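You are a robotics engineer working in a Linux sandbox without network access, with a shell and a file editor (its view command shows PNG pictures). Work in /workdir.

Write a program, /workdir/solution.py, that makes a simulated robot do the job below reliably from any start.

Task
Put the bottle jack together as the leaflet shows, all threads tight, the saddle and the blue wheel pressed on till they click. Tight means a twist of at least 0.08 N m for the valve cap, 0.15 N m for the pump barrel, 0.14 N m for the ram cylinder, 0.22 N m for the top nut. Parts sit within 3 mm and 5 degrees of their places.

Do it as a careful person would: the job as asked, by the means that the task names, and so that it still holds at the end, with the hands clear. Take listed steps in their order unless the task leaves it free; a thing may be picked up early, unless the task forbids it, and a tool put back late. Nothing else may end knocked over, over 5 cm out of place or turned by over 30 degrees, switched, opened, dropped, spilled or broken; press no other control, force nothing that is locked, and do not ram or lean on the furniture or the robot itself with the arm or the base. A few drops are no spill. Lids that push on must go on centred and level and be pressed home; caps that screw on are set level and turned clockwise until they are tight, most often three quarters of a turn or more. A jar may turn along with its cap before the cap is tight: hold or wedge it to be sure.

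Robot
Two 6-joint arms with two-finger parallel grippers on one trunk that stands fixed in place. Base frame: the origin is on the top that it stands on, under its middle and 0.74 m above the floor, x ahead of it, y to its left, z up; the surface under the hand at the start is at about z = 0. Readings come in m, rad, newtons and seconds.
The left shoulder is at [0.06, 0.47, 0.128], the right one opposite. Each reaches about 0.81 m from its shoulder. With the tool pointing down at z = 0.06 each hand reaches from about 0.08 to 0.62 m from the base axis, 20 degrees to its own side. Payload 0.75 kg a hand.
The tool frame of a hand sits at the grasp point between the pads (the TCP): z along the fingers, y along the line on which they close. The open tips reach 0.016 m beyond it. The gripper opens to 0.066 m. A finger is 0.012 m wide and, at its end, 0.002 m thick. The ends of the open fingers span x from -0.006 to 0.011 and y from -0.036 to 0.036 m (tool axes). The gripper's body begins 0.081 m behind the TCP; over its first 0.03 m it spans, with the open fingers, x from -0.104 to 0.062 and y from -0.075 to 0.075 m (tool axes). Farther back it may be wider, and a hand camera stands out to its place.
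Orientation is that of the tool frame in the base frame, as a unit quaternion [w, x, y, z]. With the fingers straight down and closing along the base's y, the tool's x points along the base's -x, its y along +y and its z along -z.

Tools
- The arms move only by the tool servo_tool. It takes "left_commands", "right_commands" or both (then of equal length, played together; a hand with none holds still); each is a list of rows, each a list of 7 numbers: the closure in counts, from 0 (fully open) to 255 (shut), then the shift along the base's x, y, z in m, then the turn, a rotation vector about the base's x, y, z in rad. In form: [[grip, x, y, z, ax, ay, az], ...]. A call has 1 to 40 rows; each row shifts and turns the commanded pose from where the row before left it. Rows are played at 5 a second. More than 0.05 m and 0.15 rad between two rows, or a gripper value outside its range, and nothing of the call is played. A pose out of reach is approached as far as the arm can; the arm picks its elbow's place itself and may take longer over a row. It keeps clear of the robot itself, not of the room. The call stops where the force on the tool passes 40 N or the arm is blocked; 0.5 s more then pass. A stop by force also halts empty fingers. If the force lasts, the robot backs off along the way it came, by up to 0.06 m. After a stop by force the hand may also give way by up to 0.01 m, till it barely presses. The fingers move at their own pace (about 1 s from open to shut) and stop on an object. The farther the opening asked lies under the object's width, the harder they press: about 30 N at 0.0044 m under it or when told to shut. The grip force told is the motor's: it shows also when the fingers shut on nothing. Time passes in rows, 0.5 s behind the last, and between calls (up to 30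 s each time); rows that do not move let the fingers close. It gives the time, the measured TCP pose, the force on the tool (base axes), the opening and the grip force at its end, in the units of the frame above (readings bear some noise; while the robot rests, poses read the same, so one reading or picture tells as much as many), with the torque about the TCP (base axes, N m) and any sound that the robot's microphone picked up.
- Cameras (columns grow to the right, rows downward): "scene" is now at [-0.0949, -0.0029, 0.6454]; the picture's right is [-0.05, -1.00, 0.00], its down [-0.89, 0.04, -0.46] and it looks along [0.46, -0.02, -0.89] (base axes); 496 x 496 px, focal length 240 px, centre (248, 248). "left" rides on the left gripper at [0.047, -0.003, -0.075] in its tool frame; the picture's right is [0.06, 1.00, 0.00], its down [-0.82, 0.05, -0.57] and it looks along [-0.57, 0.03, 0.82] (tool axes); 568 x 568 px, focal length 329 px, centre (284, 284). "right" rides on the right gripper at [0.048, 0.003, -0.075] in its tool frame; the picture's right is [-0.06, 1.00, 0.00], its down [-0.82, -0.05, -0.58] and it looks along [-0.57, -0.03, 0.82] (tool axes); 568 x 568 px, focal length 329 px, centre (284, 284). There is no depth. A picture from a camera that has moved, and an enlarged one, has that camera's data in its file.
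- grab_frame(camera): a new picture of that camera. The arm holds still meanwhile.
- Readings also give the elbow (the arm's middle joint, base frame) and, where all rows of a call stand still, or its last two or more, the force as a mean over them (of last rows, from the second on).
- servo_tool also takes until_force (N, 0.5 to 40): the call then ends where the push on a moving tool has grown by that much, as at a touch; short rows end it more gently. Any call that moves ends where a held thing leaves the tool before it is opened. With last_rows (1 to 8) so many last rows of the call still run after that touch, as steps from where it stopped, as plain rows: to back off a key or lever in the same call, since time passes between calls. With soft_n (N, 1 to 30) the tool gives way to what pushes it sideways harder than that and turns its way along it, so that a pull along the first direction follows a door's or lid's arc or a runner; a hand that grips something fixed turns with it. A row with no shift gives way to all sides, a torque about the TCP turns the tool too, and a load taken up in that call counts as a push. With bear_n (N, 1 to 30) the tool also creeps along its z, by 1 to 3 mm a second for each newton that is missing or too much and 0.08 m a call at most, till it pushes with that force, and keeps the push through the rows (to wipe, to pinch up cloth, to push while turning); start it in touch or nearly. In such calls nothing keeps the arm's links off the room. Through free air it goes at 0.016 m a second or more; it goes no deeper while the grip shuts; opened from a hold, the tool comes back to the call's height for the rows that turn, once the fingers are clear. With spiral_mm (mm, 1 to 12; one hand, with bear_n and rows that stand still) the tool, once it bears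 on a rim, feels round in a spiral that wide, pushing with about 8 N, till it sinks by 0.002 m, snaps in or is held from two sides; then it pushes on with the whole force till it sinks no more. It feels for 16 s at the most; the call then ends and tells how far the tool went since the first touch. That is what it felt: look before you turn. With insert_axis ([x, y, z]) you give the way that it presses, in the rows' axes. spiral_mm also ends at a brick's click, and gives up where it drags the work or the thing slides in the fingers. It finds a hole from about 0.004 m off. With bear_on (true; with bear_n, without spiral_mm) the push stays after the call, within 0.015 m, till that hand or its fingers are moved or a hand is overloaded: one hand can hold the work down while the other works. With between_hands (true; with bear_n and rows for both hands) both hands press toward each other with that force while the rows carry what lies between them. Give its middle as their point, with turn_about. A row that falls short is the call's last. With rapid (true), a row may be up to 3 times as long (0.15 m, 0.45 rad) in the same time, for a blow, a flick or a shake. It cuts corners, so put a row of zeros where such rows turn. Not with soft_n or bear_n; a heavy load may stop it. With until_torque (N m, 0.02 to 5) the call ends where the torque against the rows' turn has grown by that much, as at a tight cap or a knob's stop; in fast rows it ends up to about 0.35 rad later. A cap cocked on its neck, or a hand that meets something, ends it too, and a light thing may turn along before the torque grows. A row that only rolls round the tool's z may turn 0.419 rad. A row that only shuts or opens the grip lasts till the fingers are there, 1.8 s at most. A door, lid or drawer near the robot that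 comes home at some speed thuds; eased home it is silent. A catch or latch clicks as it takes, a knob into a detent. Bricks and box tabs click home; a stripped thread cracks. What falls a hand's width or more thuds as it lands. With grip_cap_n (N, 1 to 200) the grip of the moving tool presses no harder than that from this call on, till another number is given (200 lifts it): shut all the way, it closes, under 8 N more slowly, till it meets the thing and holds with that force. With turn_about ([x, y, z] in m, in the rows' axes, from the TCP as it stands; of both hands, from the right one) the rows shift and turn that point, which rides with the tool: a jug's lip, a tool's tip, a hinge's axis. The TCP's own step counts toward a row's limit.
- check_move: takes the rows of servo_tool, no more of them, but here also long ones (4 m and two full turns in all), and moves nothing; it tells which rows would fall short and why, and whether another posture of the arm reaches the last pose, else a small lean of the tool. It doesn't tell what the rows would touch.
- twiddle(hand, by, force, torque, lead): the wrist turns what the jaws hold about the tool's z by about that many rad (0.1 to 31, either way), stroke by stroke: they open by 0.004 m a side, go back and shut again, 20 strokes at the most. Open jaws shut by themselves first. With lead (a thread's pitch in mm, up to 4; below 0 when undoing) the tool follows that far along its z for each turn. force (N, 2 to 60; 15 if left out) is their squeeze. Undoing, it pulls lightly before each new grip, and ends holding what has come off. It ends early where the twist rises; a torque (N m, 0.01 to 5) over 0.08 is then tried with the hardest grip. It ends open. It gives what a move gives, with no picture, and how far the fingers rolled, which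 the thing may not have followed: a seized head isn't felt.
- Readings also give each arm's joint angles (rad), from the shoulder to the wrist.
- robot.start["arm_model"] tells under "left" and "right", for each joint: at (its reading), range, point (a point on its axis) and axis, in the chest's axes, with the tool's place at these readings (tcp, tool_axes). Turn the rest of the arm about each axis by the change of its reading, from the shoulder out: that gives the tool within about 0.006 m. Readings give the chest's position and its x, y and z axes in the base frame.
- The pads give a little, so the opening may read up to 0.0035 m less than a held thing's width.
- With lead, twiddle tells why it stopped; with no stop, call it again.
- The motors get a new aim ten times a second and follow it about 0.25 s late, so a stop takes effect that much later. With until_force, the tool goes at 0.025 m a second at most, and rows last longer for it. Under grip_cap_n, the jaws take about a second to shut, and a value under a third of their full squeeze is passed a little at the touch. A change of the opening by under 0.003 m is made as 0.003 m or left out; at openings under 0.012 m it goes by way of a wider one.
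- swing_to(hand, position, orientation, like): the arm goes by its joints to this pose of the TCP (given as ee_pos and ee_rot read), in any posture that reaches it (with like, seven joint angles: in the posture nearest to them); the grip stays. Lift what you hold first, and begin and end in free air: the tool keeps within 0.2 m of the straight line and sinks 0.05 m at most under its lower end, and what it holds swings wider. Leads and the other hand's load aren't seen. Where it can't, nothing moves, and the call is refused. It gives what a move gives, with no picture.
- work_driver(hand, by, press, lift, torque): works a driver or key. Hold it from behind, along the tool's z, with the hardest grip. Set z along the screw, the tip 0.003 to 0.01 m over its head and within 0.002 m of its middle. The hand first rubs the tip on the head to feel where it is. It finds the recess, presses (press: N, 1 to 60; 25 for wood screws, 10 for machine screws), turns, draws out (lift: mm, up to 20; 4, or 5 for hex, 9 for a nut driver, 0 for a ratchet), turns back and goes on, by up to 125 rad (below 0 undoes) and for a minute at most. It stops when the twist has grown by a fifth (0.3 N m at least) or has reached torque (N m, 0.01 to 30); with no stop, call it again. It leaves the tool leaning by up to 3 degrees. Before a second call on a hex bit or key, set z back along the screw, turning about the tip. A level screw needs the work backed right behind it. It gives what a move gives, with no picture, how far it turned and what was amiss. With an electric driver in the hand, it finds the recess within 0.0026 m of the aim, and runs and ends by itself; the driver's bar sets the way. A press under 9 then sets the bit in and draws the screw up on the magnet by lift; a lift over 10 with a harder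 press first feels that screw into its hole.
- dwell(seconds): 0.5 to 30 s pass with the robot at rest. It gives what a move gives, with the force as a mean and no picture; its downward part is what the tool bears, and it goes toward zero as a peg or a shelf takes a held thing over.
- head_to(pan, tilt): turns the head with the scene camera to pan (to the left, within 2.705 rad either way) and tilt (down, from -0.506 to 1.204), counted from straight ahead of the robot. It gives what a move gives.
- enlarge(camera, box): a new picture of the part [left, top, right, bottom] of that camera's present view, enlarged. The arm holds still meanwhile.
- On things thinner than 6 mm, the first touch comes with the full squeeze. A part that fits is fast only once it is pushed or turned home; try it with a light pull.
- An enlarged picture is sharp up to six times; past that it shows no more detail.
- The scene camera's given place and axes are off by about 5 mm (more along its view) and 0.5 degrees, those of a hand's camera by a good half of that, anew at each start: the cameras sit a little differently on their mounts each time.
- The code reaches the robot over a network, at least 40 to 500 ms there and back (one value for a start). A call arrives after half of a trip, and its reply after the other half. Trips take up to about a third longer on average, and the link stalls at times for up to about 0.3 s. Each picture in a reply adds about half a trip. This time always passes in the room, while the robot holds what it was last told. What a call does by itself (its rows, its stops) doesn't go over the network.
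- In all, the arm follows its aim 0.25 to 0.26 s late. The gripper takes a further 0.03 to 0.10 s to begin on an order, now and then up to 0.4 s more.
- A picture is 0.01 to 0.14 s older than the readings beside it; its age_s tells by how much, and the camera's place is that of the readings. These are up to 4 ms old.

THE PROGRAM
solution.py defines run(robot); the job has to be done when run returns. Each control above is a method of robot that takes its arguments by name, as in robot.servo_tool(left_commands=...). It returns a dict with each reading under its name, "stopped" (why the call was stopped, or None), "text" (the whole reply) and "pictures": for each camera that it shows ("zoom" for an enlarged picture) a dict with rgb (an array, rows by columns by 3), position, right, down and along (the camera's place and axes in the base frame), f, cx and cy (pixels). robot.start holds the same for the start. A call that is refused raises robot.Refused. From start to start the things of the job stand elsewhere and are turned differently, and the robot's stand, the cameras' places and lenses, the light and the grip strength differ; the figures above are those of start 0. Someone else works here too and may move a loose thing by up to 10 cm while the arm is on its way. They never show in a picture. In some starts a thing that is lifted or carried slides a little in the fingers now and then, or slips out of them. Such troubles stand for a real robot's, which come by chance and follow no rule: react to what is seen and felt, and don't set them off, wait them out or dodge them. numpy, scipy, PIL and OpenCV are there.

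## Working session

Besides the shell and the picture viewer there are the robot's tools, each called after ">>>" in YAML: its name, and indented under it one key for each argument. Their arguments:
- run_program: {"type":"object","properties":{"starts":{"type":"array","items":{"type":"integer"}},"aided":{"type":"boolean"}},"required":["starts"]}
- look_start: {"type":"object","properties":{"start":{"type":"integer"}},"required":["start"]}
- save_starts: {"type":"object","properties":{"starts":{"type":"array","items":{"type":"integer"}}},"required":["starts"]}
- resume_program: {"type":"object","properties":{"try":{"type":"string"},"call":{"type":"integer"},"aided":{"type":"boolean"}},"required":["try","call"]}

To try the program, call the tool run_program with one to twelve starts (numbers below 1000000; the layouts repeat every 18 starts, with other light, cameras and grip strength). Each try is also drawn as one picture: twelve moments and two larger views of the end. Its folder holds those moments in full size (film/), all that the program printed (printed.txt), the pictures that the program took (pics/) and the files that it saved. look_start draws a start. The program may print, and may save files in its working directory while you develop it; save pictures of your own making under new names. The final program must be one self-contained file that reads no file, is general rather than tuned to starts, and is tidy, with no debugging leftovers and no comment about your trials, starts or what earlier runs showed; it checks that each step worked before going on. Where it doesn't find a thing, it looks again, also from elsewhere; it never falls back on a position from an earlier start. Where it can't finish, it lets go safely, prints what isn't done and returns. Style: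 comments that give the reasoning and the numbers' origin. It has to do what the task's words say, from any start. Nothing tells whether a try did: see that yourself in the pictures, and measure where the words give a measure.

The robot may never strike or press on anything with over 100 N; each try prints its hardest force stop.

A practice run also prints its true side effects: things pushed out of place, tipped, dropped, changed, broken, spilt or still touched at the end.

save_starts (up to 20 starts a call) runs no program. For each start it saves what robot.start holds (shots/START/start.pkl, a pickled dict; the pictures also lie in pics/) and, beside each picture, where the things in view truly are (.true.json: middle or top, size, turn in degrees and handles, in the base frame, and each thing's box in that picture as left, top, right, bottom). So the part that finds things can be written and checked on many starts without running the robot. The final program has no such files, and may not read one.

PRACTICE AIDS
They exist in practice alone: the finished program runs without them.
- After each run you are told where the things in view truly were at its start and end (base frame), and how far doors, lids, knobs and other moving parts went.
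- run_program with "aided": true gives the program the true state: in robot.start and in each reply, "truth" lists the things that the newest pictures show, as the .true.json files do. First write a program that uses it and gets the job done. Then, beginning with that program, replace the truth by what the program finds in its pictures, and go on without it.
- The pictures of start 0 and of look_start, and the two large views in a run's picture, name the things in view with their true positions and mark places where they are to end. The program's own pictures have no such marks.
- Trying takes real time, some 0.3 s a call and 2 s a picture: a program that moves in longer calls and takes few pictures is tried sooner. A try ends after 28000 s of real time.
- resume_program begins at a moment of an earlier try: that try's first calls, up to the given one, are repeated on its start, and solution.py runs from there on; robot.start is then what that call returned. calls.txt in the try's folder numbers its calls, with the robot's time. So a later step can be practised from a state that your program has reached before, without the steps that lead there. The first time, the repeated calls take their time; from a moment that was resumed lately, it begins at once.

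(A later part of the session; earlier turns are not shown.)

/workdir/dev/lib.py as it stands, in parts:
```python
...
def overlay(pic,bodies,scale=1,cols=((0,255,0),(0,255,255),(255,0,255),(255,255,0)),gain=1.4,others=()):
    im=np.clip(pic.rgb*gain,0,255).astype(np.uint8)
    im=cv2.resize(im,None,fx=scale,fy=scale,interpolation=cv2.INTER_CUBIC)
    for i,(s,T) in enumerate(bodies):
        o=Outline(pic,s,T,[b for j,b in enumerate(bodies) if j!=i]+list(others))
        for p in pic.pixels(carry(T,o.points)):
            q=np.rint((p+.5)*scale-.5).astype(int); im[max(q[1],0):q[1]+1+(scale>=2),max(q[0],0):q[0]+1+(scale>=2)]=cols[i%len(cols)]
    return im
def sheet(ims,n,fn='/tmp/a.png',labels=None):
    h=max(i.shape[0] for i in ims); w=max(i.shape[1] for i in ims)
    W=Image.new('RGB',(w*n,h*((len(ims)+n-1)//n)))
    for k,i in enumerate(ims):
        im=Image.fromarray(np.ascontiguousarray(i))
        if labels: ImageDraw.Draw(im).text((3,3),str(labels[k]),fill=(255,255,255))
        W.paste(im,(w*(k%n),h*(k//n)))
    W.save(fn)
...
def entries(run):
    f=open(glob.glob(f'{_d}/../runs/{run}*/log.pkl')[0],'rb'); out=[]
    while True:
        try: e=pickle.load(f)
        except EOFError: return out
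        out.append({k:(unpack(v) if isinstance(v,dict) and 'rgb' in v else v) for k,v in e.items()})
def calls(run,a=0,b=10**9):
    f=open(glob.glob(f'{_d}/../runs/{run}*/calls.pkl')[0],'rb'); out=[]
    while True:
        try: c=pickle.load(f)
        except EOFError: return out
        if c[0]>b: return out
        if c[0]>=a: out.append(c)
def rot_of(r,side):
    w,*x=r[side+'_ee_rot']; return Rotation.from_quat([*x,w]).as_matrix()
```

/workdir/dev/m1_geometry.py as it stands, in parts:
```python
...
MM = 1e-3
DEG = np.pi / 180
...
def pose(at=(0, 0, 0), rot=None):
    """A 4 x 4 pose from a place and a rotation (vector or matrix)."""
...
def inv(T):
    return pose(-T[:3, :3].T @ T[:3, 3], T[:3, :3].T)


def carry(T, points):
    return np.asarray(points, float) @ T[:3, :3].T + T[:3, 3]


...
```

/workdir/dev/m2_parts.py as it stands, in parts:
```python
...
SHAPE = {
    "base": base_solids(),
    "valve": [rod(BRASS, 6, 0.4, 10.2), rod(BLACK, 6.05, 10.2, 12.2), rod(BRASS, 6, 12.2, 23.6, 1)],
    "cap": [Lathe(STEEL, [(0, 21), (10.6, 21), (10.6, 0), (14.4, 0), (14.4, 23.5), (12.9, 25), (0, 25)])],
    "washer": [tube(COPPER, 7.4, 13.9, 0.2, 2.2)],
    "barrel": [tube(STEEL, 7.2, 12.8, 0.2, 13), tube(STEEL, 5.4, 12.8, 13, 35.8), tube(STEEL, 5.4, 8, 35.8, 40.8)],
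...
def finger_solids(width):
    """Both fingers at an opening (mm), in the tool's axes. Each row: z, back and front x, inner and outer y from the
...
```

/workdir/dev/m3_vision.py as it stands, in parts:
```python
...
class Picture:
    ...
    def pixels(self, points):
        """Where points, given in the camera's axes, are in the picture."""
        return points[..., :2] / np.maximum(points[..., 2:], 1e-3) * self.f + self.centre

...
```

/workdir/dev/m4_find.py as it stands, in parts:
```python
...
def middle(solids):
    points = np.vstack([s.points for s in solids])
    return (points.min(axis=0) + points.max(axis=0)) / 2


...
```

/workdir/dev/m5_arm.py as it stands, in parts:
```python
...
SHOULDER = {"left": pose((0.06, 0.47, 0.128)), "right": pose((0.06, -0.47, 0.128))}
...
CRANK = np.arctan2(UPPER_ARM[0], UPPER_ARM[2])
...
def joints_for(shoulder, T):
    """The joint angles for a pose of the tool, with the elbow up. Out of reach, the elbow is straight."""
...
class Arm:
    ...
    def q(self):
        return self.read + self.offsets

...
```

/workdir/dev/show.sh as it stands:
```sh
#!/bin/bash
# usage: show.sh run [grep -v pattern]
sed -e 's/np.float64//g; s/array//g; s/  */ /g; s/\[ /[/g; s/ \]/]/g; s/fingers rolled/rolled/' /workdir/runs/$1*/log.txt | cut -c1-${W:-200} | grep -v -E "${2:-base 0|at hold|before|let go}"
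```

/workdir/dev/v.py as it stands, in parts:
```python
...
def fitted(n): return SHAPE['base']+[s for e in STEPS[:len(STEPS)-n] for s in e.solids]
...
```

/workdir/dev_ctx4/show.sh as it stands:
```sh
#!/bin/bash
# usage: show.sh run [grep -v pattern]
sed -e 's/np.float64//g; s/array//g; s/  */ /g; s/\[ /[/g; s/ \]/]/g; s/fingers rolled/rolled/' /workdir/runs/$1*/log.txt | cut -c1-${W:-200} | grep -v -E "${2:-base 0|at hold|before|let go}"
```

View /tmp/a.png

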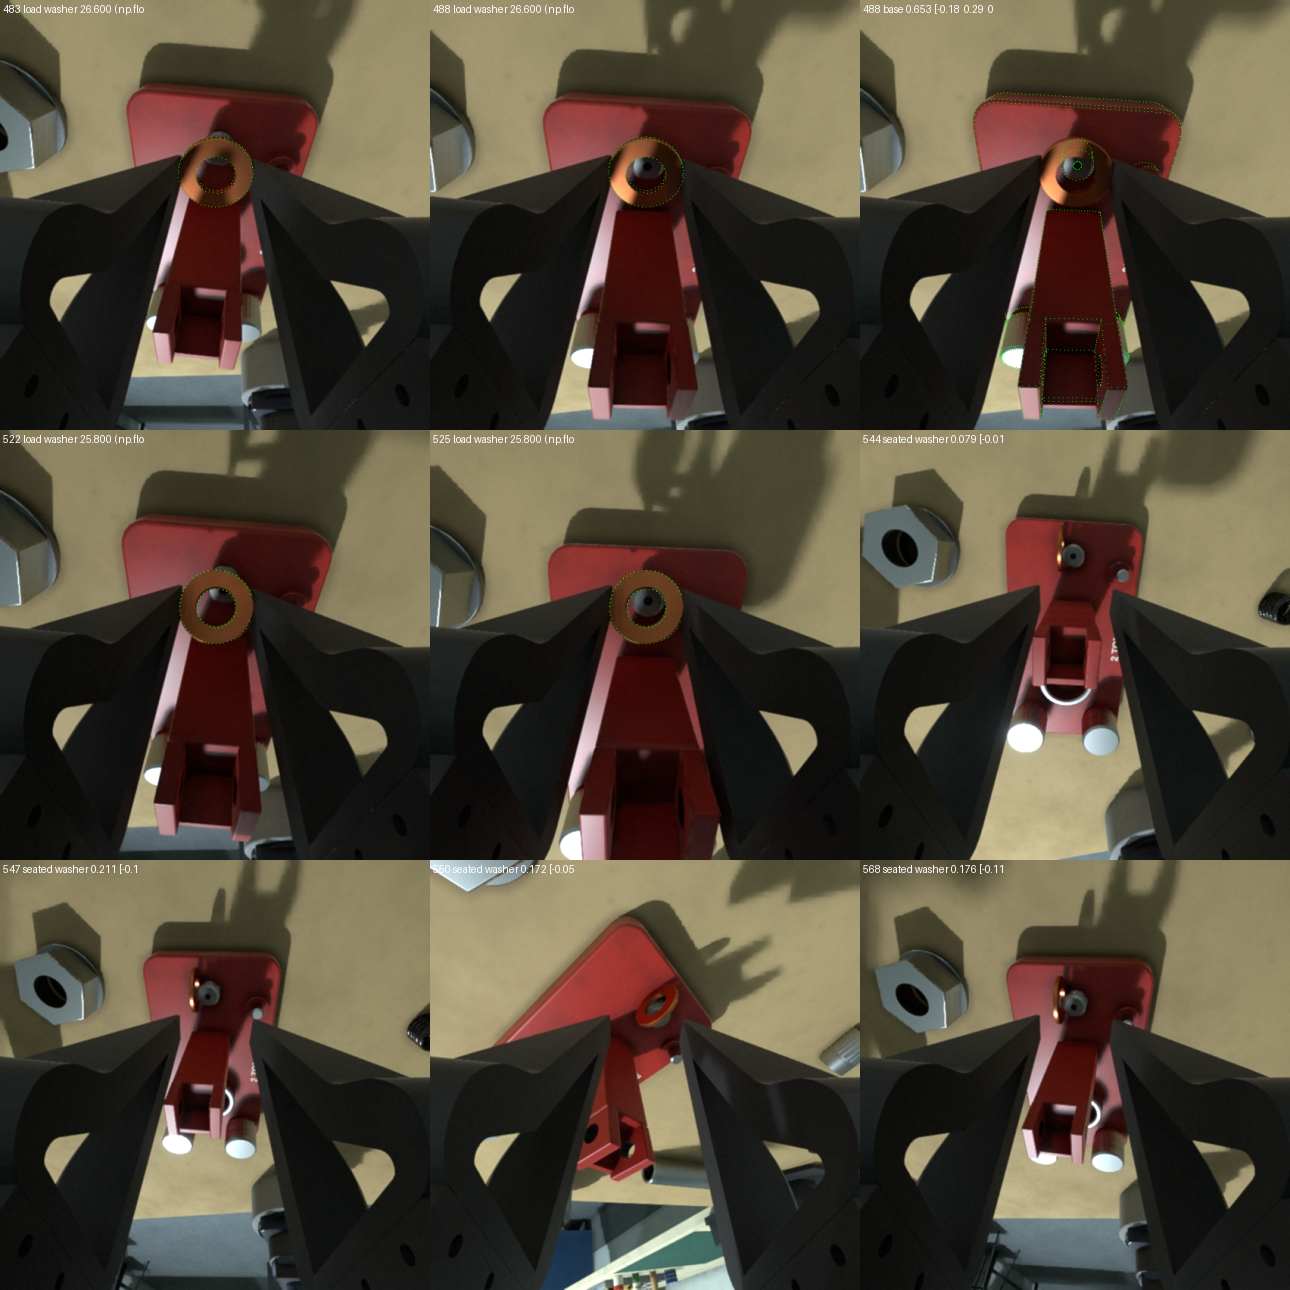

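```bash
cd /workdir/dev; export OMP_NUM_THREADS=1; W=170 ./show.sh 042_start38 'view|cost' | awk -F'[][]' '$2>487 && $2<500'; cat > /tmp/t.py <<'E'
from lib import *
from v import fitted
ims=[];lab=[]
for run,cs in (('042_start38',(488,525)),('042_start46',(429,)),('042_start53',None),('042_start49',None)):
    E=entries(run)
    if cs is None: cs=[[e['call'] for e in E if e['text'].startswith('load washer')][-1]]
    for c in cs:
        l=[e for e in E if e['call']==c and e['text'].startswith('load')][-1]; b=[e for e in E if e['call']==c and e['text'].startswith('base')][-1]
        pic=l['pic']; Tw=inv(l['mount'])@l['seen']
        im=overlay(pic,[(SHAPE['washer'],Tw),(fitted(b['n']),b['Tc'])],scale=4,gain=1.8,others=[(finger_solids(round(l['width']/MM)),inv(l['mount']))])
        p=((pic.pixels(Tw[:3,3][None])[0]+.5)*4).astype(int)
        ims.append(im[p[1]-210:p[1]+210,p[0]-210:p[0]+210]); lab.append(run+' %d'%c)
sheet(ims,3,labels=lab)
E
python3 - < /tmp/t.py
```

```text
[488] load washer 26.600 ((0.71), ([0.07, 0.09, -0.12, -0. , 0. , 0.])) ((0.7), ([0.23, 0.09, -0.49, -0.01, 0.54, 0.]))
[488] base 0.653 [-0.18 0.29 0.07 -0.06 0.06 0.04]
[489] advance left 23.2 side [-3.19 -0.66 0.] tilt [-0.12 0.27 0.21] F [-0.2 -0.7 1.4] w 26.6 
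[490] advance left 20.2 side [-3.46 -0.11 0.] tilt [0.04 -0.11 0.1] F [-0.1 3. 1.6] w 26.6 
[491] advance left 18.6 side [-0.48 -0.67 0.] tilt [-0.23 0.29 -0.13] F [-0.4 -1. 1.1] w 26.6 
[492] advance left 15.4 side [-0.41 0.63 0.] tilt [-0.25 0.18 -0.14] F [0.6 -1.1 2.2] w 26.6 
[493] trim left 13.4 side [-0.75 1.1 0.] tilt [0.04 -0.11 -0.14] F [-2.3 4.6 1.8] w 26.6 
[494] trim left 13.5 side [-0.59 0.64 0.] tilt [0.23 -0.38 -0.13] F [-2.3 5.3 1.] w 26.6 
[495] trim left 13.4 side [0.38 -0.41 0.] tilt [0.07 0. -0.13] F [1.7 -4.8 2.3] w 26.6 
[496] trim left 13.3 side [0.4 -0.43 0.] tilt [-0.02 0.14 -0.13] F [3.6 -8.7 3.6] w 26.6 
[497] advance left 12.6 side [0.48 -0.28 0.] tilt [-0.14 0.16 0.54] F [0.8 -3.3 6.2] w 26.6 
[498] advance left 11.9 side [0.49 -0.72 0.] tilt [-0.36 0.21 0.43] F [0.6 -3.7 5.8] w 26.6 
[499] bear left 11.2 side [0.28 -0.85 0.] tilt [-0.47 0.23 0.43] F [0.24 -1.48 5.34] w 26.3 
```

View /tmp/a.png

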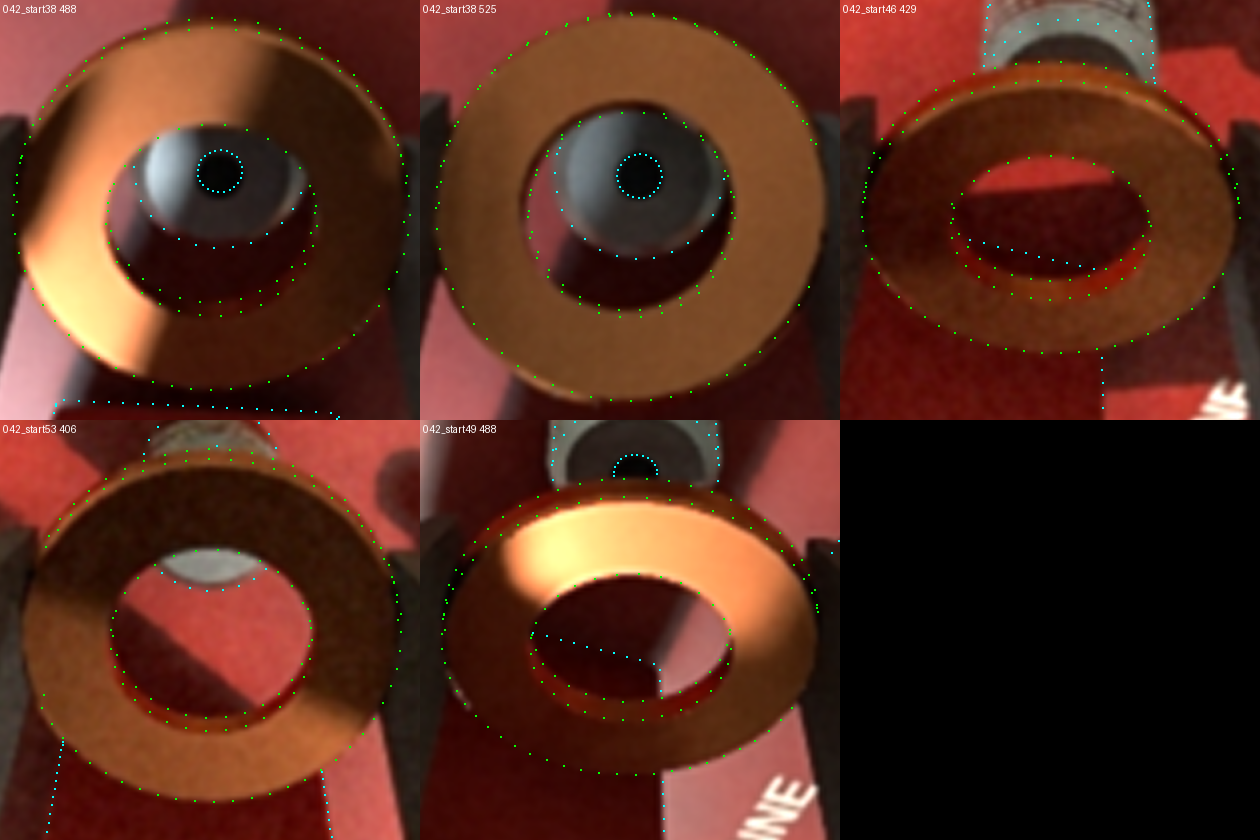

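```bash
cd /workdir/dev; for r in ../runs/04[12]_*; do echo $r; sed -e 's/np.float64//g; s/array//g; s/  */ /g; s/\[ /[/g; s/ \]/]/g' $r/log.txt | awk '/plan washer/{f=1} /seated washer|TROUBLE|saved 4/{if(f)print substr($0,1,70); f=0} f&&/advance|trim|bear|spiral/{ if ($4<16) print substr($0,1,100)}' | sed -e 's/tilt \[[^]]*\]//' | head -9; done
```

```text
../runs/041_start38
../runs/041_start46
[306] advance left 14.1 side [-0.05 -0.15 0.]  F [1.4 -1.2 2.2] w 26.9 
[307] advance left 12.0 side [0.35 -0.85 0.]  F [0.6 -0.7 4.3] w 26.9 
[308] advance left 11.6 side [0.67 -0.96 0.]  F [0.5 0.3 5.2] w 26.9 
[309] advance left 10.7 side [0.76 -0.74 0.]  F [1.7 -2.7 2.5] w 26.9 
[310] bear left 7.2 side [1.06 -0.71 0.]  F [0.59 -0.09 7.4] w 26.9 
[311] bear left 7.2 side [1.06 -0.71 0.]  F [1.21 -0.73 6.05] w 26.9 
[316] seated washer 0.667 [-0.16 0.42 0.88 0.04 -0.06 0.6]
../runs/041_start49
../runs/041_start53
../runs/042_start38
[492] advance left 15.4 side [-0.41 0.63 0.]  F [0.6 -1.1 2.2] w 26.6 
[493] trim left 13.4 side [-0.75 1.1 0.]  F [-2.3 4.6 1.8] w 26.6 
[494] trim left 13.5 side [-0.59 0.64 0.]  F [-2.3 5.3 1.] w 26.6 
[495] trim left 13.4 side [0.38 -0.41 0.]  F [1.7 -4.8 2.3] w 26.6 
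[496] trim left 13.3 side [0.4 -0.43 0.]  F [3.6 -8.7 3.6] w 26.6 
[497] advance left 12.6 side [0.48 -0.28 0.]  F [0.8 -3.3 6.2] w 26.6 
[498] advance left 11.9 side [0.49 -0.72 0.]  F [0.6 -3.7 5.8] w 26.6 
[499] bear left 11.2 side [0.28 -0.85 0.]  F [0.24 -1.48 5.34] w 26.3 
[500] bear left 10.9 side [0.18 -0.83 0.]  F [0.05 -1.05 6.29] w 26.3 
../runs/042_start46
[432] advance left 15.5 side [-0.16 -0.69 0.]  F [-0.2 -0.9 1.5] w 26.9 
[433] trim left 13.9 side [-1.94 0.38 0.]  F [-1.1 2.2 0.3] w 26.9 
[434] trim left 13.2 side [-1.33 -0.45 0.]  F [-1.9 2.5 2.2] w 26.9 
[435] trim left 13.0 side [-0.36 -1.29 0.]  F [0.6 -0.6 1.4] w 26.9 
[436] trim left 12.9 side [-0.46 -1.09 0.]  F [0.6 -1.1 0.5] w 26.9 
[437] advance left 12.2 side [0.27 -0.88 0.]  F [1.7 -0.9 5.] w 26.9 
[438] advance left 9.4 side [1.08 -0.55 0.]  F [2.8 -1.3 2.9] w 26.9 
[439] bear left 6.2 side [0.89 -0.42 0.]  F [2.66 -2.26 5.42] w 26.9 stops so 
[440] bear left 6.2 side [0.89 -0.42 0.]  F [2.5 -1.87 6.6] w 26.9 stops so fa
../runs/042_start49
[493] advance left 15.9 side [0.69 -0.4 0.]  F [-0.4 -0.7 2.3] w 26.3 
[494] advance left 14.3 side [0.06 0.28 0.]  F [-0.3 0.4 1.1] w 26.3 
[495] advance left 12.2 side [-0.56 0.91 0.]  F [0.9 -0.7 7.8] w 26.3 
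[496] advance left 12.2 side [-0.5 0.9 0.]  F [-5.6 7.5 7.9] w 26.3 
[497] advance left 11.1 side [-0.39 0.73 0.]  F [-4.2 5.3 9.6] w 26.3 
[498] advance left 10.8 side [-0.19 0.63 0.]  F [-1.6 2.7 9.5] w 26.3 
[499] advance left 8.4 side [1.73 -1.09 0.]  F [1.5 -1.4 1.6] w 26.3 
[500] bear left 5.6 side [1.66 -1.18 0.]  F [0.52 -0.55 7.61] w 26.3 
[501] bear left 5.7 side [1.66 -1.18 0.]  F [-0.5 0.74 6.42] w 26.3 
../runs/042_start53
[412] advance left 15.2 side [0.15 0.72 0.]  F [0.8 -2.8 1.1] w 26.3 
[413] trim left 13.8 side [1.34 -0.68 0.]  F [1.4 -1.4 1.1] w 26.3 
[414] trim left 13.6 side [0.81 0.46 0.]  F [-0.2 -0.2 0.2] w 26.3 
[415] trim left 13.5 side [0.18 1.34 0.]  F [-4.4 7. -0.6] w 26.3 
[416] trim left 13.3 side [-0.06 0.59 0.]  F [-1.5 1.7 1.5] w 26.3 
[417] advance left 10.2 side [0.59 2.21 0.]  F [-0.5 -0.8 1.5] w 26.3 
[418] bear left 3.5 side [1.05 1.62 0.]  F [0.45 -0.93 6.59] w 26.3 
[419] bear left 3.5 side [1.05 1.62 0.]  F [0.99 -1.47 5.86] w 26.3 
[426] seated washer 0.647 [-0.26 0.22 2.16 -0.11 -0.08 -1.79]
```

```bash
cd /workdir/dev; export OMP_NUM_THREADS=1; cat > zs.py <<'E'
"""usage: zs.py run:call,call run:call ... -> zoomed crops around the seat"""
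from lib import *
from v import fitted
ims=[];lab=[]; S=int(os.environ.get('S',320)); R=float(os.environ.get('R',0.045)); OV=os.environ.get('OV')
for a in sys.argv[1:]:
    run,cs=a.split(':'); E=entries(run)
    for c in cs.split(','):
        e=[e for e in E if e['call']==int(c) and e['text'].startswith(('seated','load','refind'))][-1]; pic=e['pic']
        T=e['Tc'] if 'Tc' in e else inv(e['mount'])@e['seen'] if 'seen' in e else inv(pic.T)@e['T']
        m=carry(T,middle(SHAPE[e['kind']])); r=R*pic.f/m[2]; k=3
        im=overlay(pic,[(SHAPE[e['kind']],T)] if OV else [],scale=k,gain=1.8)
        p=(pic.pixels(m[None])[0]+.5)*k
        M=np.array([[1,0,-p[0]+r*k],[0,1,-p[1]+r*k]])*S/(2*r*k)
        ims.append(cv2.warpAffine(im,M,(S,S))); lab.append(run[-2:]+' '+c+' '+e['text'][:22])
sheet(ims,min(len(ims),1300//S),labels=lab)
E
python3 zs.py 042_start46:846,871,874,877 042_start53:896,937,975,1002 042_start49:932,969,998,1001; W=140 ./show.sh 042_start53 'view|cost' | awk -F'[][]' '$2>876 && $2<897' | sed -e 's/tilt \[[^]]*\]//'
```

```text
[877] advance left 42.4 side [-1.67 2.92 0.]  F [-3.4 4.6 -1.4] w 4.1 
[878] advance left 38.0 side [-0.17 0.52 0.]  F [-0.1 -0.9 1.7] w 4.1 
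[879] advance left 33.5 side [0.14 0.59 0.]  F [0.6 -0.7 1.8] w 4.1 
[880] advance left 29.1 side [-0.25 1.04 0.]  F [-1.7 3.2 1.2] w 4.1 
[881] advance left 28.4 side [1.35 -0.01 0.]  F [0.6 -0.9 2.7] w 4.1 
[882] advance left 28.2 side [1.05 -0.12 0.]  F [1.2 -1.2 0.9] w 4.1 
[884] load seal 4.100 ((0.78), ([0.02, -0.06, -0.1 , -0.04, -0. , -0.])) ((0.79), ([0.02, -0.09, -0.02, -0.24, 0.14, -0.01]))
[884] base 0.648 [-0.25 0.27 0.3 -0.11 -0.04 0.02]
[885] advance left 23.6 side [-1.04 0.67 0.]  F [0.2 -0.8 1.6] w 4.1 
[886] advance left 19.5 side [-1.18 1.08 0.]  F [-3. 4.6 0.] w 4.1 
[887] advance left 17.5 side [-0.6 0.38 0.]  F [0.4 -0.8 2.2] w 4.1 
[888] trim left 16.0 side [-0.86 0.92 0.]  F [-2.7 4.2 0.3] w 4.1 
[889] trim left 16.4 side [0.1 0.38 0.]  F [-1.6 2.2 0.8] w 4.1 
[891] let go [322.14 93.75 47.41] [0.01 -0.27 1.41]
[896] base 0.667 [0.09 -0. 0.11 -0.05 -0.01 0.]
[896] seated seal 0.172 [-0.06 -0.09 -0.84 0.04 -0.02 -0.48]
[896] reach over seal 0.118 left [-1. 0.]
```

View /tmp/a.png

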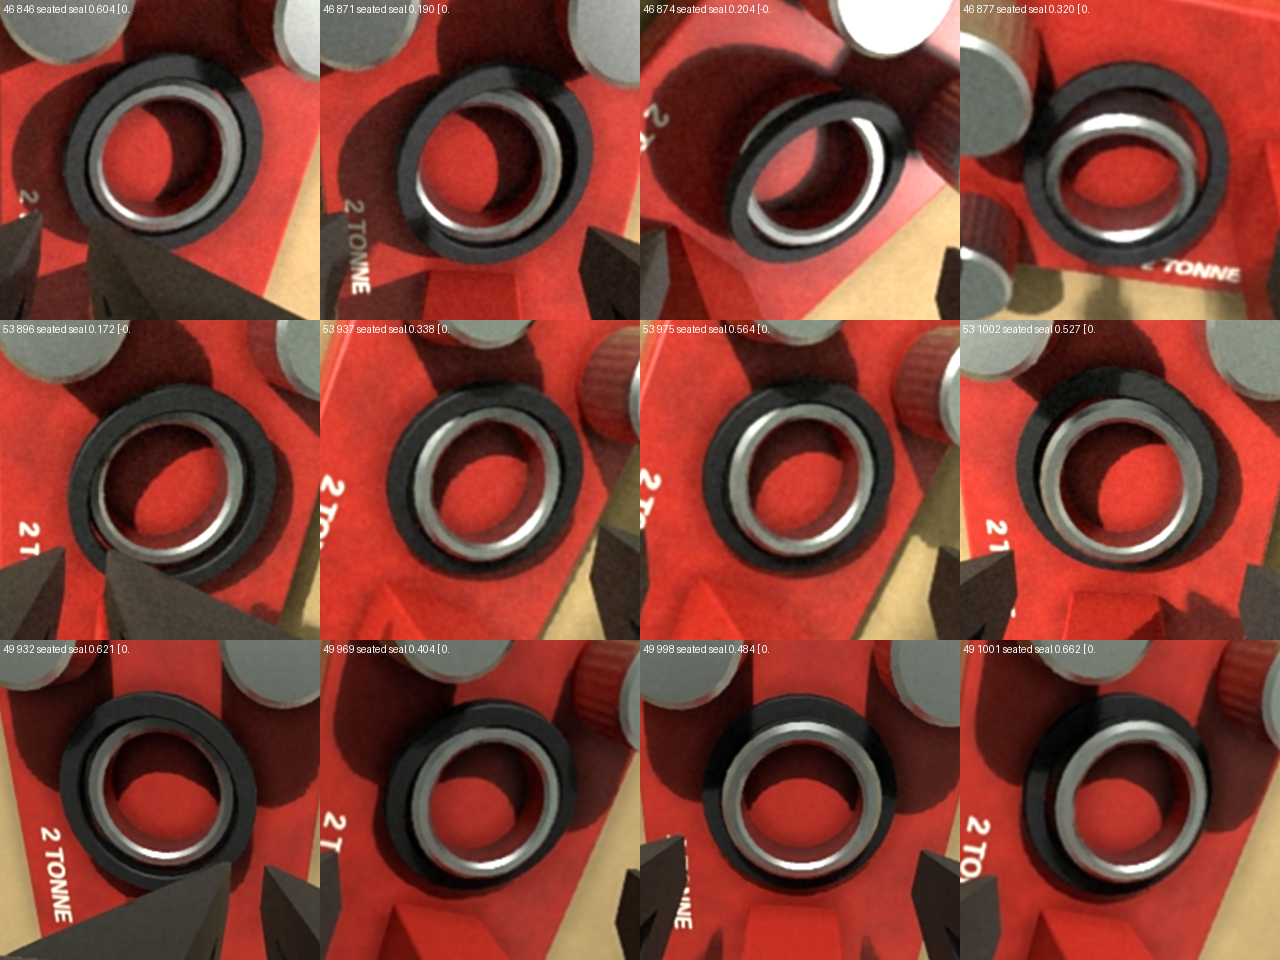

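```bash
cd /workdir/dev; export OMP_NUM_THREADS=1; cat > cl.py <<'E'
"""usage: cl.py run a b -> call list with joints"""
from lib import *
for n,name,k,r in calls(sys.argv[1],int(sys.argv[2]),int(sys.argv[3])):
    if name!='servo_tool': print(n,name); continue
    s='left' if 'left_commands' in k else 'right'; rows=np.array(k[s+'_commands'])
    T=pose(r[s+'_ee_pos'],rot_of(r,s)); q=joints_for(SHOULDER[s],T)
    print(n,s[0],len(rows),'g%d'%rows[-1,0],'cmd',(rows[:,1:4].sum(0)*1e3).round(),'pos',(T[:3,3]*1e3).round(),'tilt %.0f'%(np.arccos(-T[2,2])/DEG),'ytilt %.0f'%(np.arcsin(T[2,1])/DEG),'bend %.2f'%(q[2]-CRANK),'F',np.round(r[s+'_force']),'w %.1f'%(r[s+'_width']*1e3),{a:b for a,b in k.items() if 'comm' not in a and a!='insert_axis'} or '',(r['stopped'] or '')[:60])
E
python3 cl.py 042_start46 889 896; python3 cl.py 042_start46 920 926;  python3 cl.py 042_start49 1013 1035; grep -A1 -E '^\[(895|925)\]' ../runs/042_start46/replies.txt | cut -c1-420; grep -A1 -E '^\[(463)\]' ../runs/042_start53/replies.txt | cut -c1-420
```

```text
889 r 1 g67 cmd [-0. -0. -1.] pos [394. -44.  27.] tilt 46 ytilt -0 bend 1.59 F [-1. -3.  0.] w 49.0  
890 r 1 g67 cmd [-1.  0.  0.] pos [393. -43.  27.] tilt 46 ytilt -0 bend 1.59 F [-0.  0.  1.] w 49.0  
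891 r 1 g255 cmd [0. 0. 0.] pos [393. -43.  27.] tilt 46 ytilt -0 bend 1.59 F [-2. -2.  1.] w 30.8  
892 r 1 g255 cmd [ 2.  2. 15.] pos [393. -43.  27.] tilt 45 ytilt -1 bend 1.58 F [ 2.  0. -5.] w 30.8  
893 r 1 g255 cmd [-0.  0. 11.] pos [392. -46.  32.] tilt 45 ytilt -1 bend 1.58 F [ 0. -1. -8.] w 30.8  
894 r 3 g255 cmd [ 2.  2. 34.] pos [395. -42.  64.] tilt 45 ytilt -1 bend 1.55 F [ 1.  1. -9.] w 30.8  
895 r 22 g255 cmd [-299.  207.   43.] pos [293.  21. 143.] tilt 34 ytilt 21 bend 1.16 F [-0. -4. -2.] w 0.0  stopped in row 8 (right hand): the held thing left the tool;
896 r 1 g240 cmd [0. 0. 0.] pos [293.  20. 143.] tilt 34 ytilt 21 bend 1.16 F [-1. -5. -1.] w 3.9  
920 l 1 g67 cmd [ 0. -0.  1.] pos [306.   7.  26.] tilt 30 ytilt -0 bend 1.23 F [ 0. -2. -0.] w 47.0  
921 l 1 g255 cmd [0. 0. 0.] pos [306.   8.  26.] tilt 30 ytilt 0 bend 1.23 F [0. 2. 0.] w 31.4  
922 l 2 g255 cmd [ 1. -2. 15.] pos [305.  10.  27.] tilt 30 ytilt 1 bend 1.23 F [ 1. -2. -7.] w 31.4  
923 l 1 g255 cmd [ 0. -1. 11.] pos [305.  10.  33.] tilt 30 ytilt 1 bend 1.21 F [-0. -1. -8.] w 31.4  
924 l 3 g255 cmd [-0. -2. 33.] pos [305.   6.  65.] tilt 30 ytilt 0 bend 1.18 F [ 1. -1. -8.] w 31.4  
925 l 19 g255 cmd [-121.  247.   46.] pos [231. 171. 184.] tilt 21 ytilt 4 bend 1.42 F [ 1. -1.  1.] w 0.0  stopped in row 13 (left hand): the held thing left the tool;
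926 l 14 g255 cmd [ 12. 300.  98.] pos [245. 469. 287.] tilt 2 ytilt -1 bend 1.67 F [ 3. -1.  2.] w 0.0  
1013 r 1 g67 cmd [2. 2. 3.] pos [497.  62.  25.] tilt 46 ytilt 2 bend 0.80 F [-2. -2.  1.] w 48.5  
1014 r 1 g67 cmd [1. 2. 5.] pos [498.  64.  28.] tilt 46 ytilt 1 bend 0.79 F [ 0. -0.  0.] w 48.5  
1015 r 1 g255 cmd [0. 0. 0.] pos [498.  65.  29.] tilt 46 ytilt 2 bend 0.79 F [-1. -3.  0.] w 30.7  
1016 r 1 g255 cmd [ 0.  0. 12.] pos [497.  64.  29.] tilt 46 ytilt 2 bend 0.78 F [-3. -2. -4.] w 30.7  
1017 r 1 g255 cmd [-0. -0. 11.] pos [496.  64.  32.] tilt 45 ytilt 2 bend 0.77 F [-1. -1. -6.] w 30.7  
1018 r 3 g255 cmd [ 2.  2. 40.] pos [499.  65.  47.] tilt 44 ytilt 2 bend 0.72 F [  8.   8. -10.] w 30.7  
1019 r 2 g255 cmd [-2.  0. 21.] pos [499.  66.  48.] tilt 45 ytilt 2 bend 0.72 F [ 22.  22. -14.] w 30.7  
1020 r 2 g255 cmd [-1. -1. 20.] pos [498.  66.  48.] tilt 45 ytilt 2 bend 0.72 F [-2. -1. -3.] w 30.7  stopped in row 2 (right hand): the force on the tool passed 
1021 r 1 g255 cmd [2. 1. 9.] pos [496.  65.  48.] tilt 44 ytilt 2 bend 0.71 F [-7. -6. -4.] w 30.7  
1022 r 1 g255 cmd [ 0.  0. 15.] pos [497.  66.  54.] tilt 44 ytilt 3 bend 0.69 F [-3. -4. -5.] w 30.7  
1023 r 2 g255 cmd [ 1.  1. 25.] pos [499.  67.  67.] tilt 44 ytilt 3 bend 0.65 F [ 1.  1. -8.] w 30.7  
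1024 r 2 g255 cmd [-3. -2. 20.] pos [497.  66.  70.] tilt 43 ytilt 3 bend 0.64 F [11. 12. -9.] w 30.7  
1025 r 28 g255 cmd [-243. -532.  216.] pos [494.  56.  46.] tilt 41 ytilt 4 bend 0.70 F [-6. -7. -3.] w 30.7  stopped in row 4 (right hand): the force on the tool passed 
1026 r 1 g255 cmd [1. 1. 9.] pos [494.  58.  54.] tilt 41 ytilt 4 bend 0.68 F [-7. -7. -4.] w 30.7  
1027 r 1 g255 cmd [-2. -2.  7.] pos [492.  57.  53.] tilt 40 ytilt 4 bend 0.68 F [-1.  0. -5.] w 30.7  
1028 r 2 g255 cmd [ 3.  2. 28.] pos [493.  59.  67.] tilt 40 ytilt 4 bend 0.63 F [ 2.  1. -7.] w 30.7  
1029 r 2 g255 cmd [-2. -3. 19.] pos [491.  56.  69.] tilt 39 ytilt 5 bend 0.62 F [  7.   9. -10.] w 30.7  
1030 r 28 g255 cmd [-243. -521.  208.] pos [488.  47.  48.] tilt 36 ytilt 6 bend 0.67 F [-6. -5. -4.] w 30.7  stopped in row 5 (right hand): the force on the tool passed 
1031 r 1 g255 cmd [-0.  3.  9.] pos [489.  50.  60.] tilt 37 ytilt 6 bend 0.63 F [-8. -8. -4.] w 30.7  
1032 r 1 g255 cmd [-3. -4.  3.] pos [488.  48.  59.] tilt 36 ytilt 6 bend 0.64 F [ 5.  6. -4.] w 30.7  
1033 r 2 g255 cmd [ 2.  1. 23.] pos [487.  47.  65.] tilt 35 ytilt 6 bend 0.61 F [-0.  0. -7.] w 30.7  
1034 r 2 g255 cmd [ 1.  1. 28.] pos [490.  50.  89.] tilt 37 ytilt 6 bend 0.56 F [ 1.  2. -7.] w 30.7  
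1035 r 22 g255 cmd [-329. -123.   26.] pos [453.  44.  69.] tilt 27 ytilt 10 bend 0.58 F [ 1.  1. -3.] w 30.7  stopped in row 5 (right hand): the force on the tool passed 
[895] servo_tool {'right_commands': 22}
    clock: 1494.3 | right_ee_pos: [0.2933, 0.0207, 0.1427] | right_force: [-0.3, -3.7, -1.8] | right_moment: [0.17, 0.01, 0.09] | right_width: 0.0 | right_grasp_force: 21.0 | heard: thud | stops so far: 1, the hardest at 43 N | stopped in row 8 (right hand): the held thing left the tool; the commanded pose is now the measured one
--
[925] servo_tool {'left_commands': 19}
    clock: 1546.8 | left_ee_pos: [0.2307, 0.1711, 0.1843] | left_force: [0.6, -0.6, 0.7] | left_moment: [0.11, 0.08, -0.03] | left_width: 0.0 | left_grasp_force: 20.2 | heard: thud | stops so far: 1, the hardest at 43 N | stopped in row 13 (left hand): the held thing left the tool; the commanded pose is now the measured one
[463] servo_tool {'right_commands': 28}
    clock: 799.3 | right_ee_pos: [0.2295, -0.177, 0.1082] | right_force: [1.8, 2.2, 0.8] | right_moment: [-0.17, 0.04, 0.0] | right_width: 0.0 | right_grasp_force: 18.8 | stopped in row 5 (right hand): the held thing left the tool; the commanded pose is now the measured one
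```

```bash
cd /workdir/dev; cat m6_room.py; cat m3_vision.py
```

```text
# ---------------------------------------------------------------- keeping clear

def link_solid(a, b, radius):
    length = np.linalg.norm(b - a)
    return rod(FINGER, radius, -30, length / MM + 30, at=a / MM, rot=swing(Z, (b - a) / length))


def arm_bodies(arm):
    elbow, wrist, T = links(arm.shoulder, arm.q)
    return [(PALM + finger_solids(round(arm.width / MM)), T),
            ([link_solid(arm.shoulder[:3, 3], elbow, 60), link_solid(elbow, wrist, 40)], np.eye(4))]


# The mast with its foot, and the arms' pedestals.
STAND = [rod(FINGER, 50, 0, 55), box(FINGER, -200, 32, -32, 32, 0, 700),
         *(rod(FINGER, radius, 0, top, at=(60, y, 0)) for y in (470, -470) for radius, top in ((103, 20), (76, 100), (66, 170)))]


@functools.lru_cache(64)
def hand_skin(width):
    """Points on the hand in the tool's axes, each with the room that it wants beyond that of the tips."""
    points = np.vstack([s.skin((3.5 if k % 4 == 0 else 8) * MM) for k, s in enumerate(finger_solids(width))]
                       + [s.skin(12 * MM) for s in PALM])
    return points, np.interp(points[:, 2], [-0.08, 0.0], [4 * MM, 0])


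class Room:
    """What an arm must keep clear of: the table, the robot's stand and a list of bodies."""

    def __init__(self, arm, bodies):
        self.shoulder = arm.shoulder
        self.solids = [(solid, inv(T)) for solids, T in [(STAND, np.eye(4)), *bodies] for solid in solids]
        self.centres = np.array([carry(inv(back), solid.centre) for solid, back in self.solids])
        self.radii = np.array([solid.radius for solid, _ in self.solids])

    def gap(self, points, wants=0.0, enough=0.04, table=True):
        """The least distance of points from anything, less what each wants; at most enough."""
        wants = np.broadcast_to(wants, len(points))
        least = min(enough, np.min(points[:, 2] - wants)) if table else enough
        low, high = (points - wants[:, None]).min(axis=0), (points + wants[:, None]).max(axis=0)
        away = np.linalg.norm(self.centres - np.clip(self.centres, low, high), axis=1) - self.radii
        for k in np.argsort(away):
            if away[k] > max(least, 0):
                break
            solid, back = self.solids[k]
            least = min(least, np.min(solid.gaps(carry(back, points)) - wants))
        return least

    def clearance(self, q, width, load=None, enough=0.04, tips=True, table=True):
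        """How much room the arm has at these joint angles. load holds points that ride with the tool."""
        elbow, wrist, T = links(self.shoulder, q)
        points, wants = hand_skin(round(width / MM))
        if not tips:
            points, wants = points[points[:, 2] < 0], wants[points[:, 2] < 0]
        points = carry(T, points)
        least = self.gap(points, wants, enough, table)
        least = self.gap(np.linspace(elbow, wrist, 8), 0.045, least)
        if load is not None:
            least = self.gap(carry(T, load), 0, least)
        # With the wrist bent far, the bracket on the hand can meet the arm's own forearm.
        # That needs no margin, so its gap counts tenfold.
        back = unit(elbow - wrist)
        nearest = wrist + np.maximum((points - wrist) @ back, 0.105)[:, None] * back
        least = min(least, 10 * (np.linalg.norm(points - nearest, axis=1).min() - 0.045))
        return least

    def way(self, start, goal, width, load=None, margin=0.025, steady=False):
        """Joint angles that lead from start to goal through free air, or None. Two trees of free
        steps grow toward each other from the ends. Near an end that has less room than the margin,
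        so much less is asked. A steady way tilts the hand no more than its ends ask for."""
        ends = [(q, min(self.clearance(q, width, load), margin) - 1.5 * MM) for q in (start, goal)]
        # How far the hand gets by a radian of each joint, roughly.
        lever = np.array([0.5, 0.5, 0.4, 0.2, 0.25, 0.1])
        spare = min(0, leeway(start), leeway(goal)) - 0.01

        def leg(a, b):
            shares = np.linspace(0, 1, int(np.linalg.norm((b - a) * lever) / 0.012) + 2)
            if not steady:
                return a + np.outer(shares, b - a)
            A, B = tool_at(self.shoulder, a), tool_at(self.shoulder, b)
            return np.array([joints_for(self.shoulder, between(A, B, share)) for share in shares])

        def free(a, b):
            steps = leg(a, b)
            if min(map(leeway, steps)) < spare or np.abs(np.diff(steps, axis=0)).max() > 0.5:
                return False
            for k in sorted(range(1, len(steps)), key=lambda k: -(k & -k)):
                need = min(margin, *(room + 0.15 * np.linalg.norm((steps[k] - end) * lever) for end, room in ends))
                if self.clearance(steps[k], width, load, need) < need:
                    return False
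            return True

        def shortened(way):
            for _ in range(2):
                legs = [leg(a, b) for a, b in zip(way, way[1:])]
                way = [q for steps in legs for q in (steps[0], steps[len(steps) // 2])] + [way[-1]]
                short, k = [way[0]], 0
                while k < len(way) - 1:
                    k = next((j for j in range(len(way) - 1, k + 1, -1) if free(way[k], way[j])), k + 1)
                    short.append(way[k])
                way = short
            return np.vstack([leg(a, b)[1:] for a, b in zip(way, way[1:])])

        if free(start, goal):
            return leg(start, goal)[1:]
        chance = np.random.default_rng(0)
        trees = [[(start, None)], [(goal, None)]]
        for n in range(600):
            mine, other = trees[n % 2], trees[1 - n % 2]
            centre = between(tool_at(self.shoulder, mine[0][0]), tool_at(self.shoulder, other[0][0]), chance.random() ** 2)
            spread = 0.03 + n * 0.0004
            T = shifted(centre, chance.normal(size=3) * spread + Z * 2 * spread)
            if steady:
                q = joints_for(self.shoulder, pose(T[:3, 3], turn(Z * chance.normal() * 12 * spread) @ T[:3, :3]))
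            else:
                q = np.clip(joints_for(self.shoulder, T) + chance.normal(size=6) * spread * [0, 1, 1, 2, 4, 4], LOWEST, HIGHEST)
            nodes = [min(tree, key=lambda node: np.linalg.norm((node[0] - q) * lever)) for tree in (mine, other)]
            if leeway(q) >= 0 and free(nodes[0][0], q):
                mine.append((q, nodes[0]))
                if free(nodes[1][0], q):
                    way = [q]
                    for node in nodes:
                        way.reverse()
                        while node:
                            way.append(node[0])
                            node = node[1]
                    return shortened(way if n % 2 == 0 else way[::-1])
        return None


# ---------------------------------------------------------------- pictures and edges

class Picture:
    """One picture. T is the camera's pose, with x to the right, y down and z along the view."""

    def __init__(self, shot):
        self.raw = shot["rgb"]  # DEV
        self.rgb = cv2.GaussianBlur(shot["rgb"].astype(np.float32), (0, 0), 0.7)
        self.f, self.centre = shot["f"], np.array([shot["cx"], shot["cy"]]) - 0.5
        axes = Rotation.from_matrix(np.c_[shot["right"], shot["down"], shot["along"]])
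        self.T = pose(shot["position"], axes.as_matrix())
        self.size = np.array(self.rgb.shape[1::-1])
        self.hues, self.level = None, 100   # the pixels' classes and the table's brightness, once worked out

    def pixels(self, points):
        """Where points, given in the camera's axes, are in the picture."""
        return points[..., :2] / np.maximum(points[..., 2:], 1e-3) * self.f + self.centre

    def rays(self, pixels):
        flat = (np.asarray(pixels, float) - self.centre) / self.f
        return unit(np.concatenate([flat, np.ones(flat.shape[:-1] + (1,))], axis=-1))

    def inside(self, pixels, margin=3):
        return np.all((pixels > margin) & (pixels < self.size - 1 - margin), axis=-1)

    def colours(self, pixels):
        pixels = pixels.astype(np.float32)
        return cv2.remap(self.rgb, pixels[..., 0], pixels[..., 1], cv2.INTER_LINEAR,
                         borderMode=cv2.BORDER_REPLICATE)


class Outline:
    """The edges of one body that the camera should see, given what hides it."""

    def __init__(self, pic, solids, T, others=()):
        points, tangents = map(np.vstack, zip(*(s.edges(inv(T)[:3, 3]) for s in solids)))
        seen = carry(T, points)
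        at = pic.pixels(seen)
        along = pic.pixels(seen + 0.1 * MM * tangents @ T[:3, :3].T) - at
        # An edge that points at the camera has no direction in the picture.
        keep = np.flatnonzero(pic.inside(at) & (seen[:, 2] > 0.02)
                              & (np.linalg.norm(along, axis=1) > 0.2 * 0.1 * MM * pic.f / seen[:, 2]))
        at, normal = at[keep], unit(along[keep])[:, ::-1] * [1, -1]
        depth = np.linalg.norm(seen[keep], axis=1)
        aside = normal * (0.25 * MM * pic.f / depth)[:, None]
        bodies = [(solids, T), *others]
        (far0, own0, stuff0, n0), (far1, own1, stuff1, n1) = (
            cast(bodies, pic.rays(at + s * aside)) for s in (-1, 1))
        free0, free1 = far0 > depth - 2.5 * MM, far1 > depth - 2.5 * MM
        # Beside the outline of a round wall, the body itself comes well before the edge.
        visible = ((own0 == 0) & (free1 | free0 & (own1 == 0))) | ((own1 == 0) & free0)
        with np.errstate(invalid="ignore"):
            gap = np.abs(far0 - far1) > 3 * MM
        unlike = stuff0 != stuff1
        crease = np.sum(n0 * n1, axis=1) < np.cos(25 * DEG)
        use = visible & (unlike | gap | crease)
        self.index, self.points, self.normal = keep[use], points[keep[use]], normal[use]
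        self.sides = np.c_[stuff0, stuff1][use]
        # Faces of one stuff differ by shading alone, which is less sure than a change of stuff.
        self.weight = np.where(unlike, 1.0, np.where(gap, 0.6, 0.35))[use]


def contrast(pic, outline, at, reach):
    """How much of an edge there is at each step across the outline, within reach pixels.
    Shadows change brightness but hardly the hue, so a change of hue counts more."""
    steps = np.arange(-reach - 1, reach + 2)
    across = at[:, None] + steps[:, None] * outline.normal[:, None]
    along = (outline.normal[:, ::-1] * [1, -1])[:, None]
    rgb = sum(pic.colours(across + k * along) for k in (-1.2, 0, 1.2)) / 3
    change = (rgb[:, 2:] - rgb[:, :-2]) / 2
    mean = cv2.blur(rgb, (7, 1))[:, 1:-1]
    level = np.linalg.norm(mean, axis=2) + 25
    bright = np.sum(change * unit(mean), axis=2)
    hue = change - bright[..., None] * unit(mean)
    strength = np.sqrt(bright ** 2 + 6 * np.sum(hue ** 2, axis=2)) / level
    # Where red paint meets anything else, the redness must change the right way.
    sign = (outline.sides[:, 1] == RED).astype(float) - (outline.sides[:, 0] == RED)
    redder = 4 * (hue[..., 0] - hue[..., 1]) * sign[:, None] / level
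    return np.where(sign[:, None] != 0, np.clip(np.minimum(strength, redder), 0, None), strength)


def nearest_edges(strength, spread):
    """For each row the offset of the best edge, favouring near ones, and how sure it is."""
    reach = strength.shape[1] // 2
    left, mid, right = strength[:, :-2], strength[:, 1:-1], strength[:, 2:]
    steps = np.arange(1 - reach, reach)
    sure = mid / (mid + 0.04)
    merit = np.where((mid > left) & (mid >= right), sure * np.exp(-0.5 * (steps / spread) ** 2), 0)
    k = np.arange(len(mid)), merit.argmax(axis=1)
    fine = 0.5 * (left[k] - right[k]) / np.minimum(left[k] - 2 * mid[k] + right[k], -1e-9)
    return steps[k[1]] + np.clip(fine, -0.5, 0.5), np.where(merit[k] > 0, sure[k], 0) ** 2


def fit(pic, solids, T, doubt, others=(), reach=6, prior=None, axes=np.eye(4)):
    """Fit a body's pose in the camera's axes to the edges in the picture. doubt holds the standard
    deviations of its prior pose along and about axes, a frame given in its own. Gives the pose, the
    share of the outline that lies on edges, and the 6 x 6 information that the picture gave."""
    prior = T if prior is None else prior
    change = step_map(axes)
    stiff = change.T @ np.diag(1 / np.square(doubt)) @ change
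    info, share = np.zeros((6, 6)), 0.0
    for n, spread in enumerate(np.geomspace(max(reach / 2, 1.5), 1.5, 6)):
        if n % 3 == 0:
            outline = Outline(pic, solids, T, others)
            if len(outline.points) < 12:
                return T, 0.0, info
        at = pic.pixels(carry(T, outline.points))
        offset, sure = nearest_edges(contrast(pic, outline, at, int(2 * spread) + 2), spread)
        goal = np.sum(at * outline.normal, axis=1) + offset
        for _ in range(3):
            seen = carry(T, outline.points)
            miss = goal - np.sum(pic.pixels(seen) * outline.normal, axis=1)
            lever = np.c_[outline.normal, -np.sum(outline.normal * seen[:, :2], axis=1) / seen[:, 2]]
            lever = (lever * pic.f / seen[:, 2:]) @ T[:3, :3]
            J = np.c_[lever, np.cross(outline.points, lever)]
            # Neighbouring points err alike, so each counts as if it were unsure by 1.3 pixels and 0.3 mm.
            unsure = 1.3 ** 2 + (0.3 * MM * pic.f / seen[:, 2]) ** 2
            w = outline.weight * sure / (1 + (miss / (0.55 * spread)) ** 2) ** 2 / unsure
            info = (J.T * w) @ J
            T = nudged(T, np.linalg.solve(info + stiff, (J.T * w) @ miss + stiff @ step_between(T, prior)))
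        share = np.sum(outline.weight * np.sqrt(sure) * (np.abs(miss) < 1.3)) / np.sum(outline.weight)
    return T, share, info


def mosaic(shots):
    """One picture from enlarged parts of the same view."""
    cx, cy = max(s["cx"] for s in shots), max(s["cy"] for s in shots)
    corners = [(round(cx - s["cx"]), round(cy - s["cy"])) for s in shots]
    h, w = shots[0]["rgb"].shape[:2]
    rgb = np.zeros((max(y for _, y in corners) + h, max(x for x, _ in corners) + w, 3), np.uint8)
    for (x, y), shot in zip(corners, shots):
        rgb[y:y + h, x:x + w] = shot["rgb"]
    return Picture({**shots[0], "rgb": rgb, "cx": cx, "cy": cy})
```

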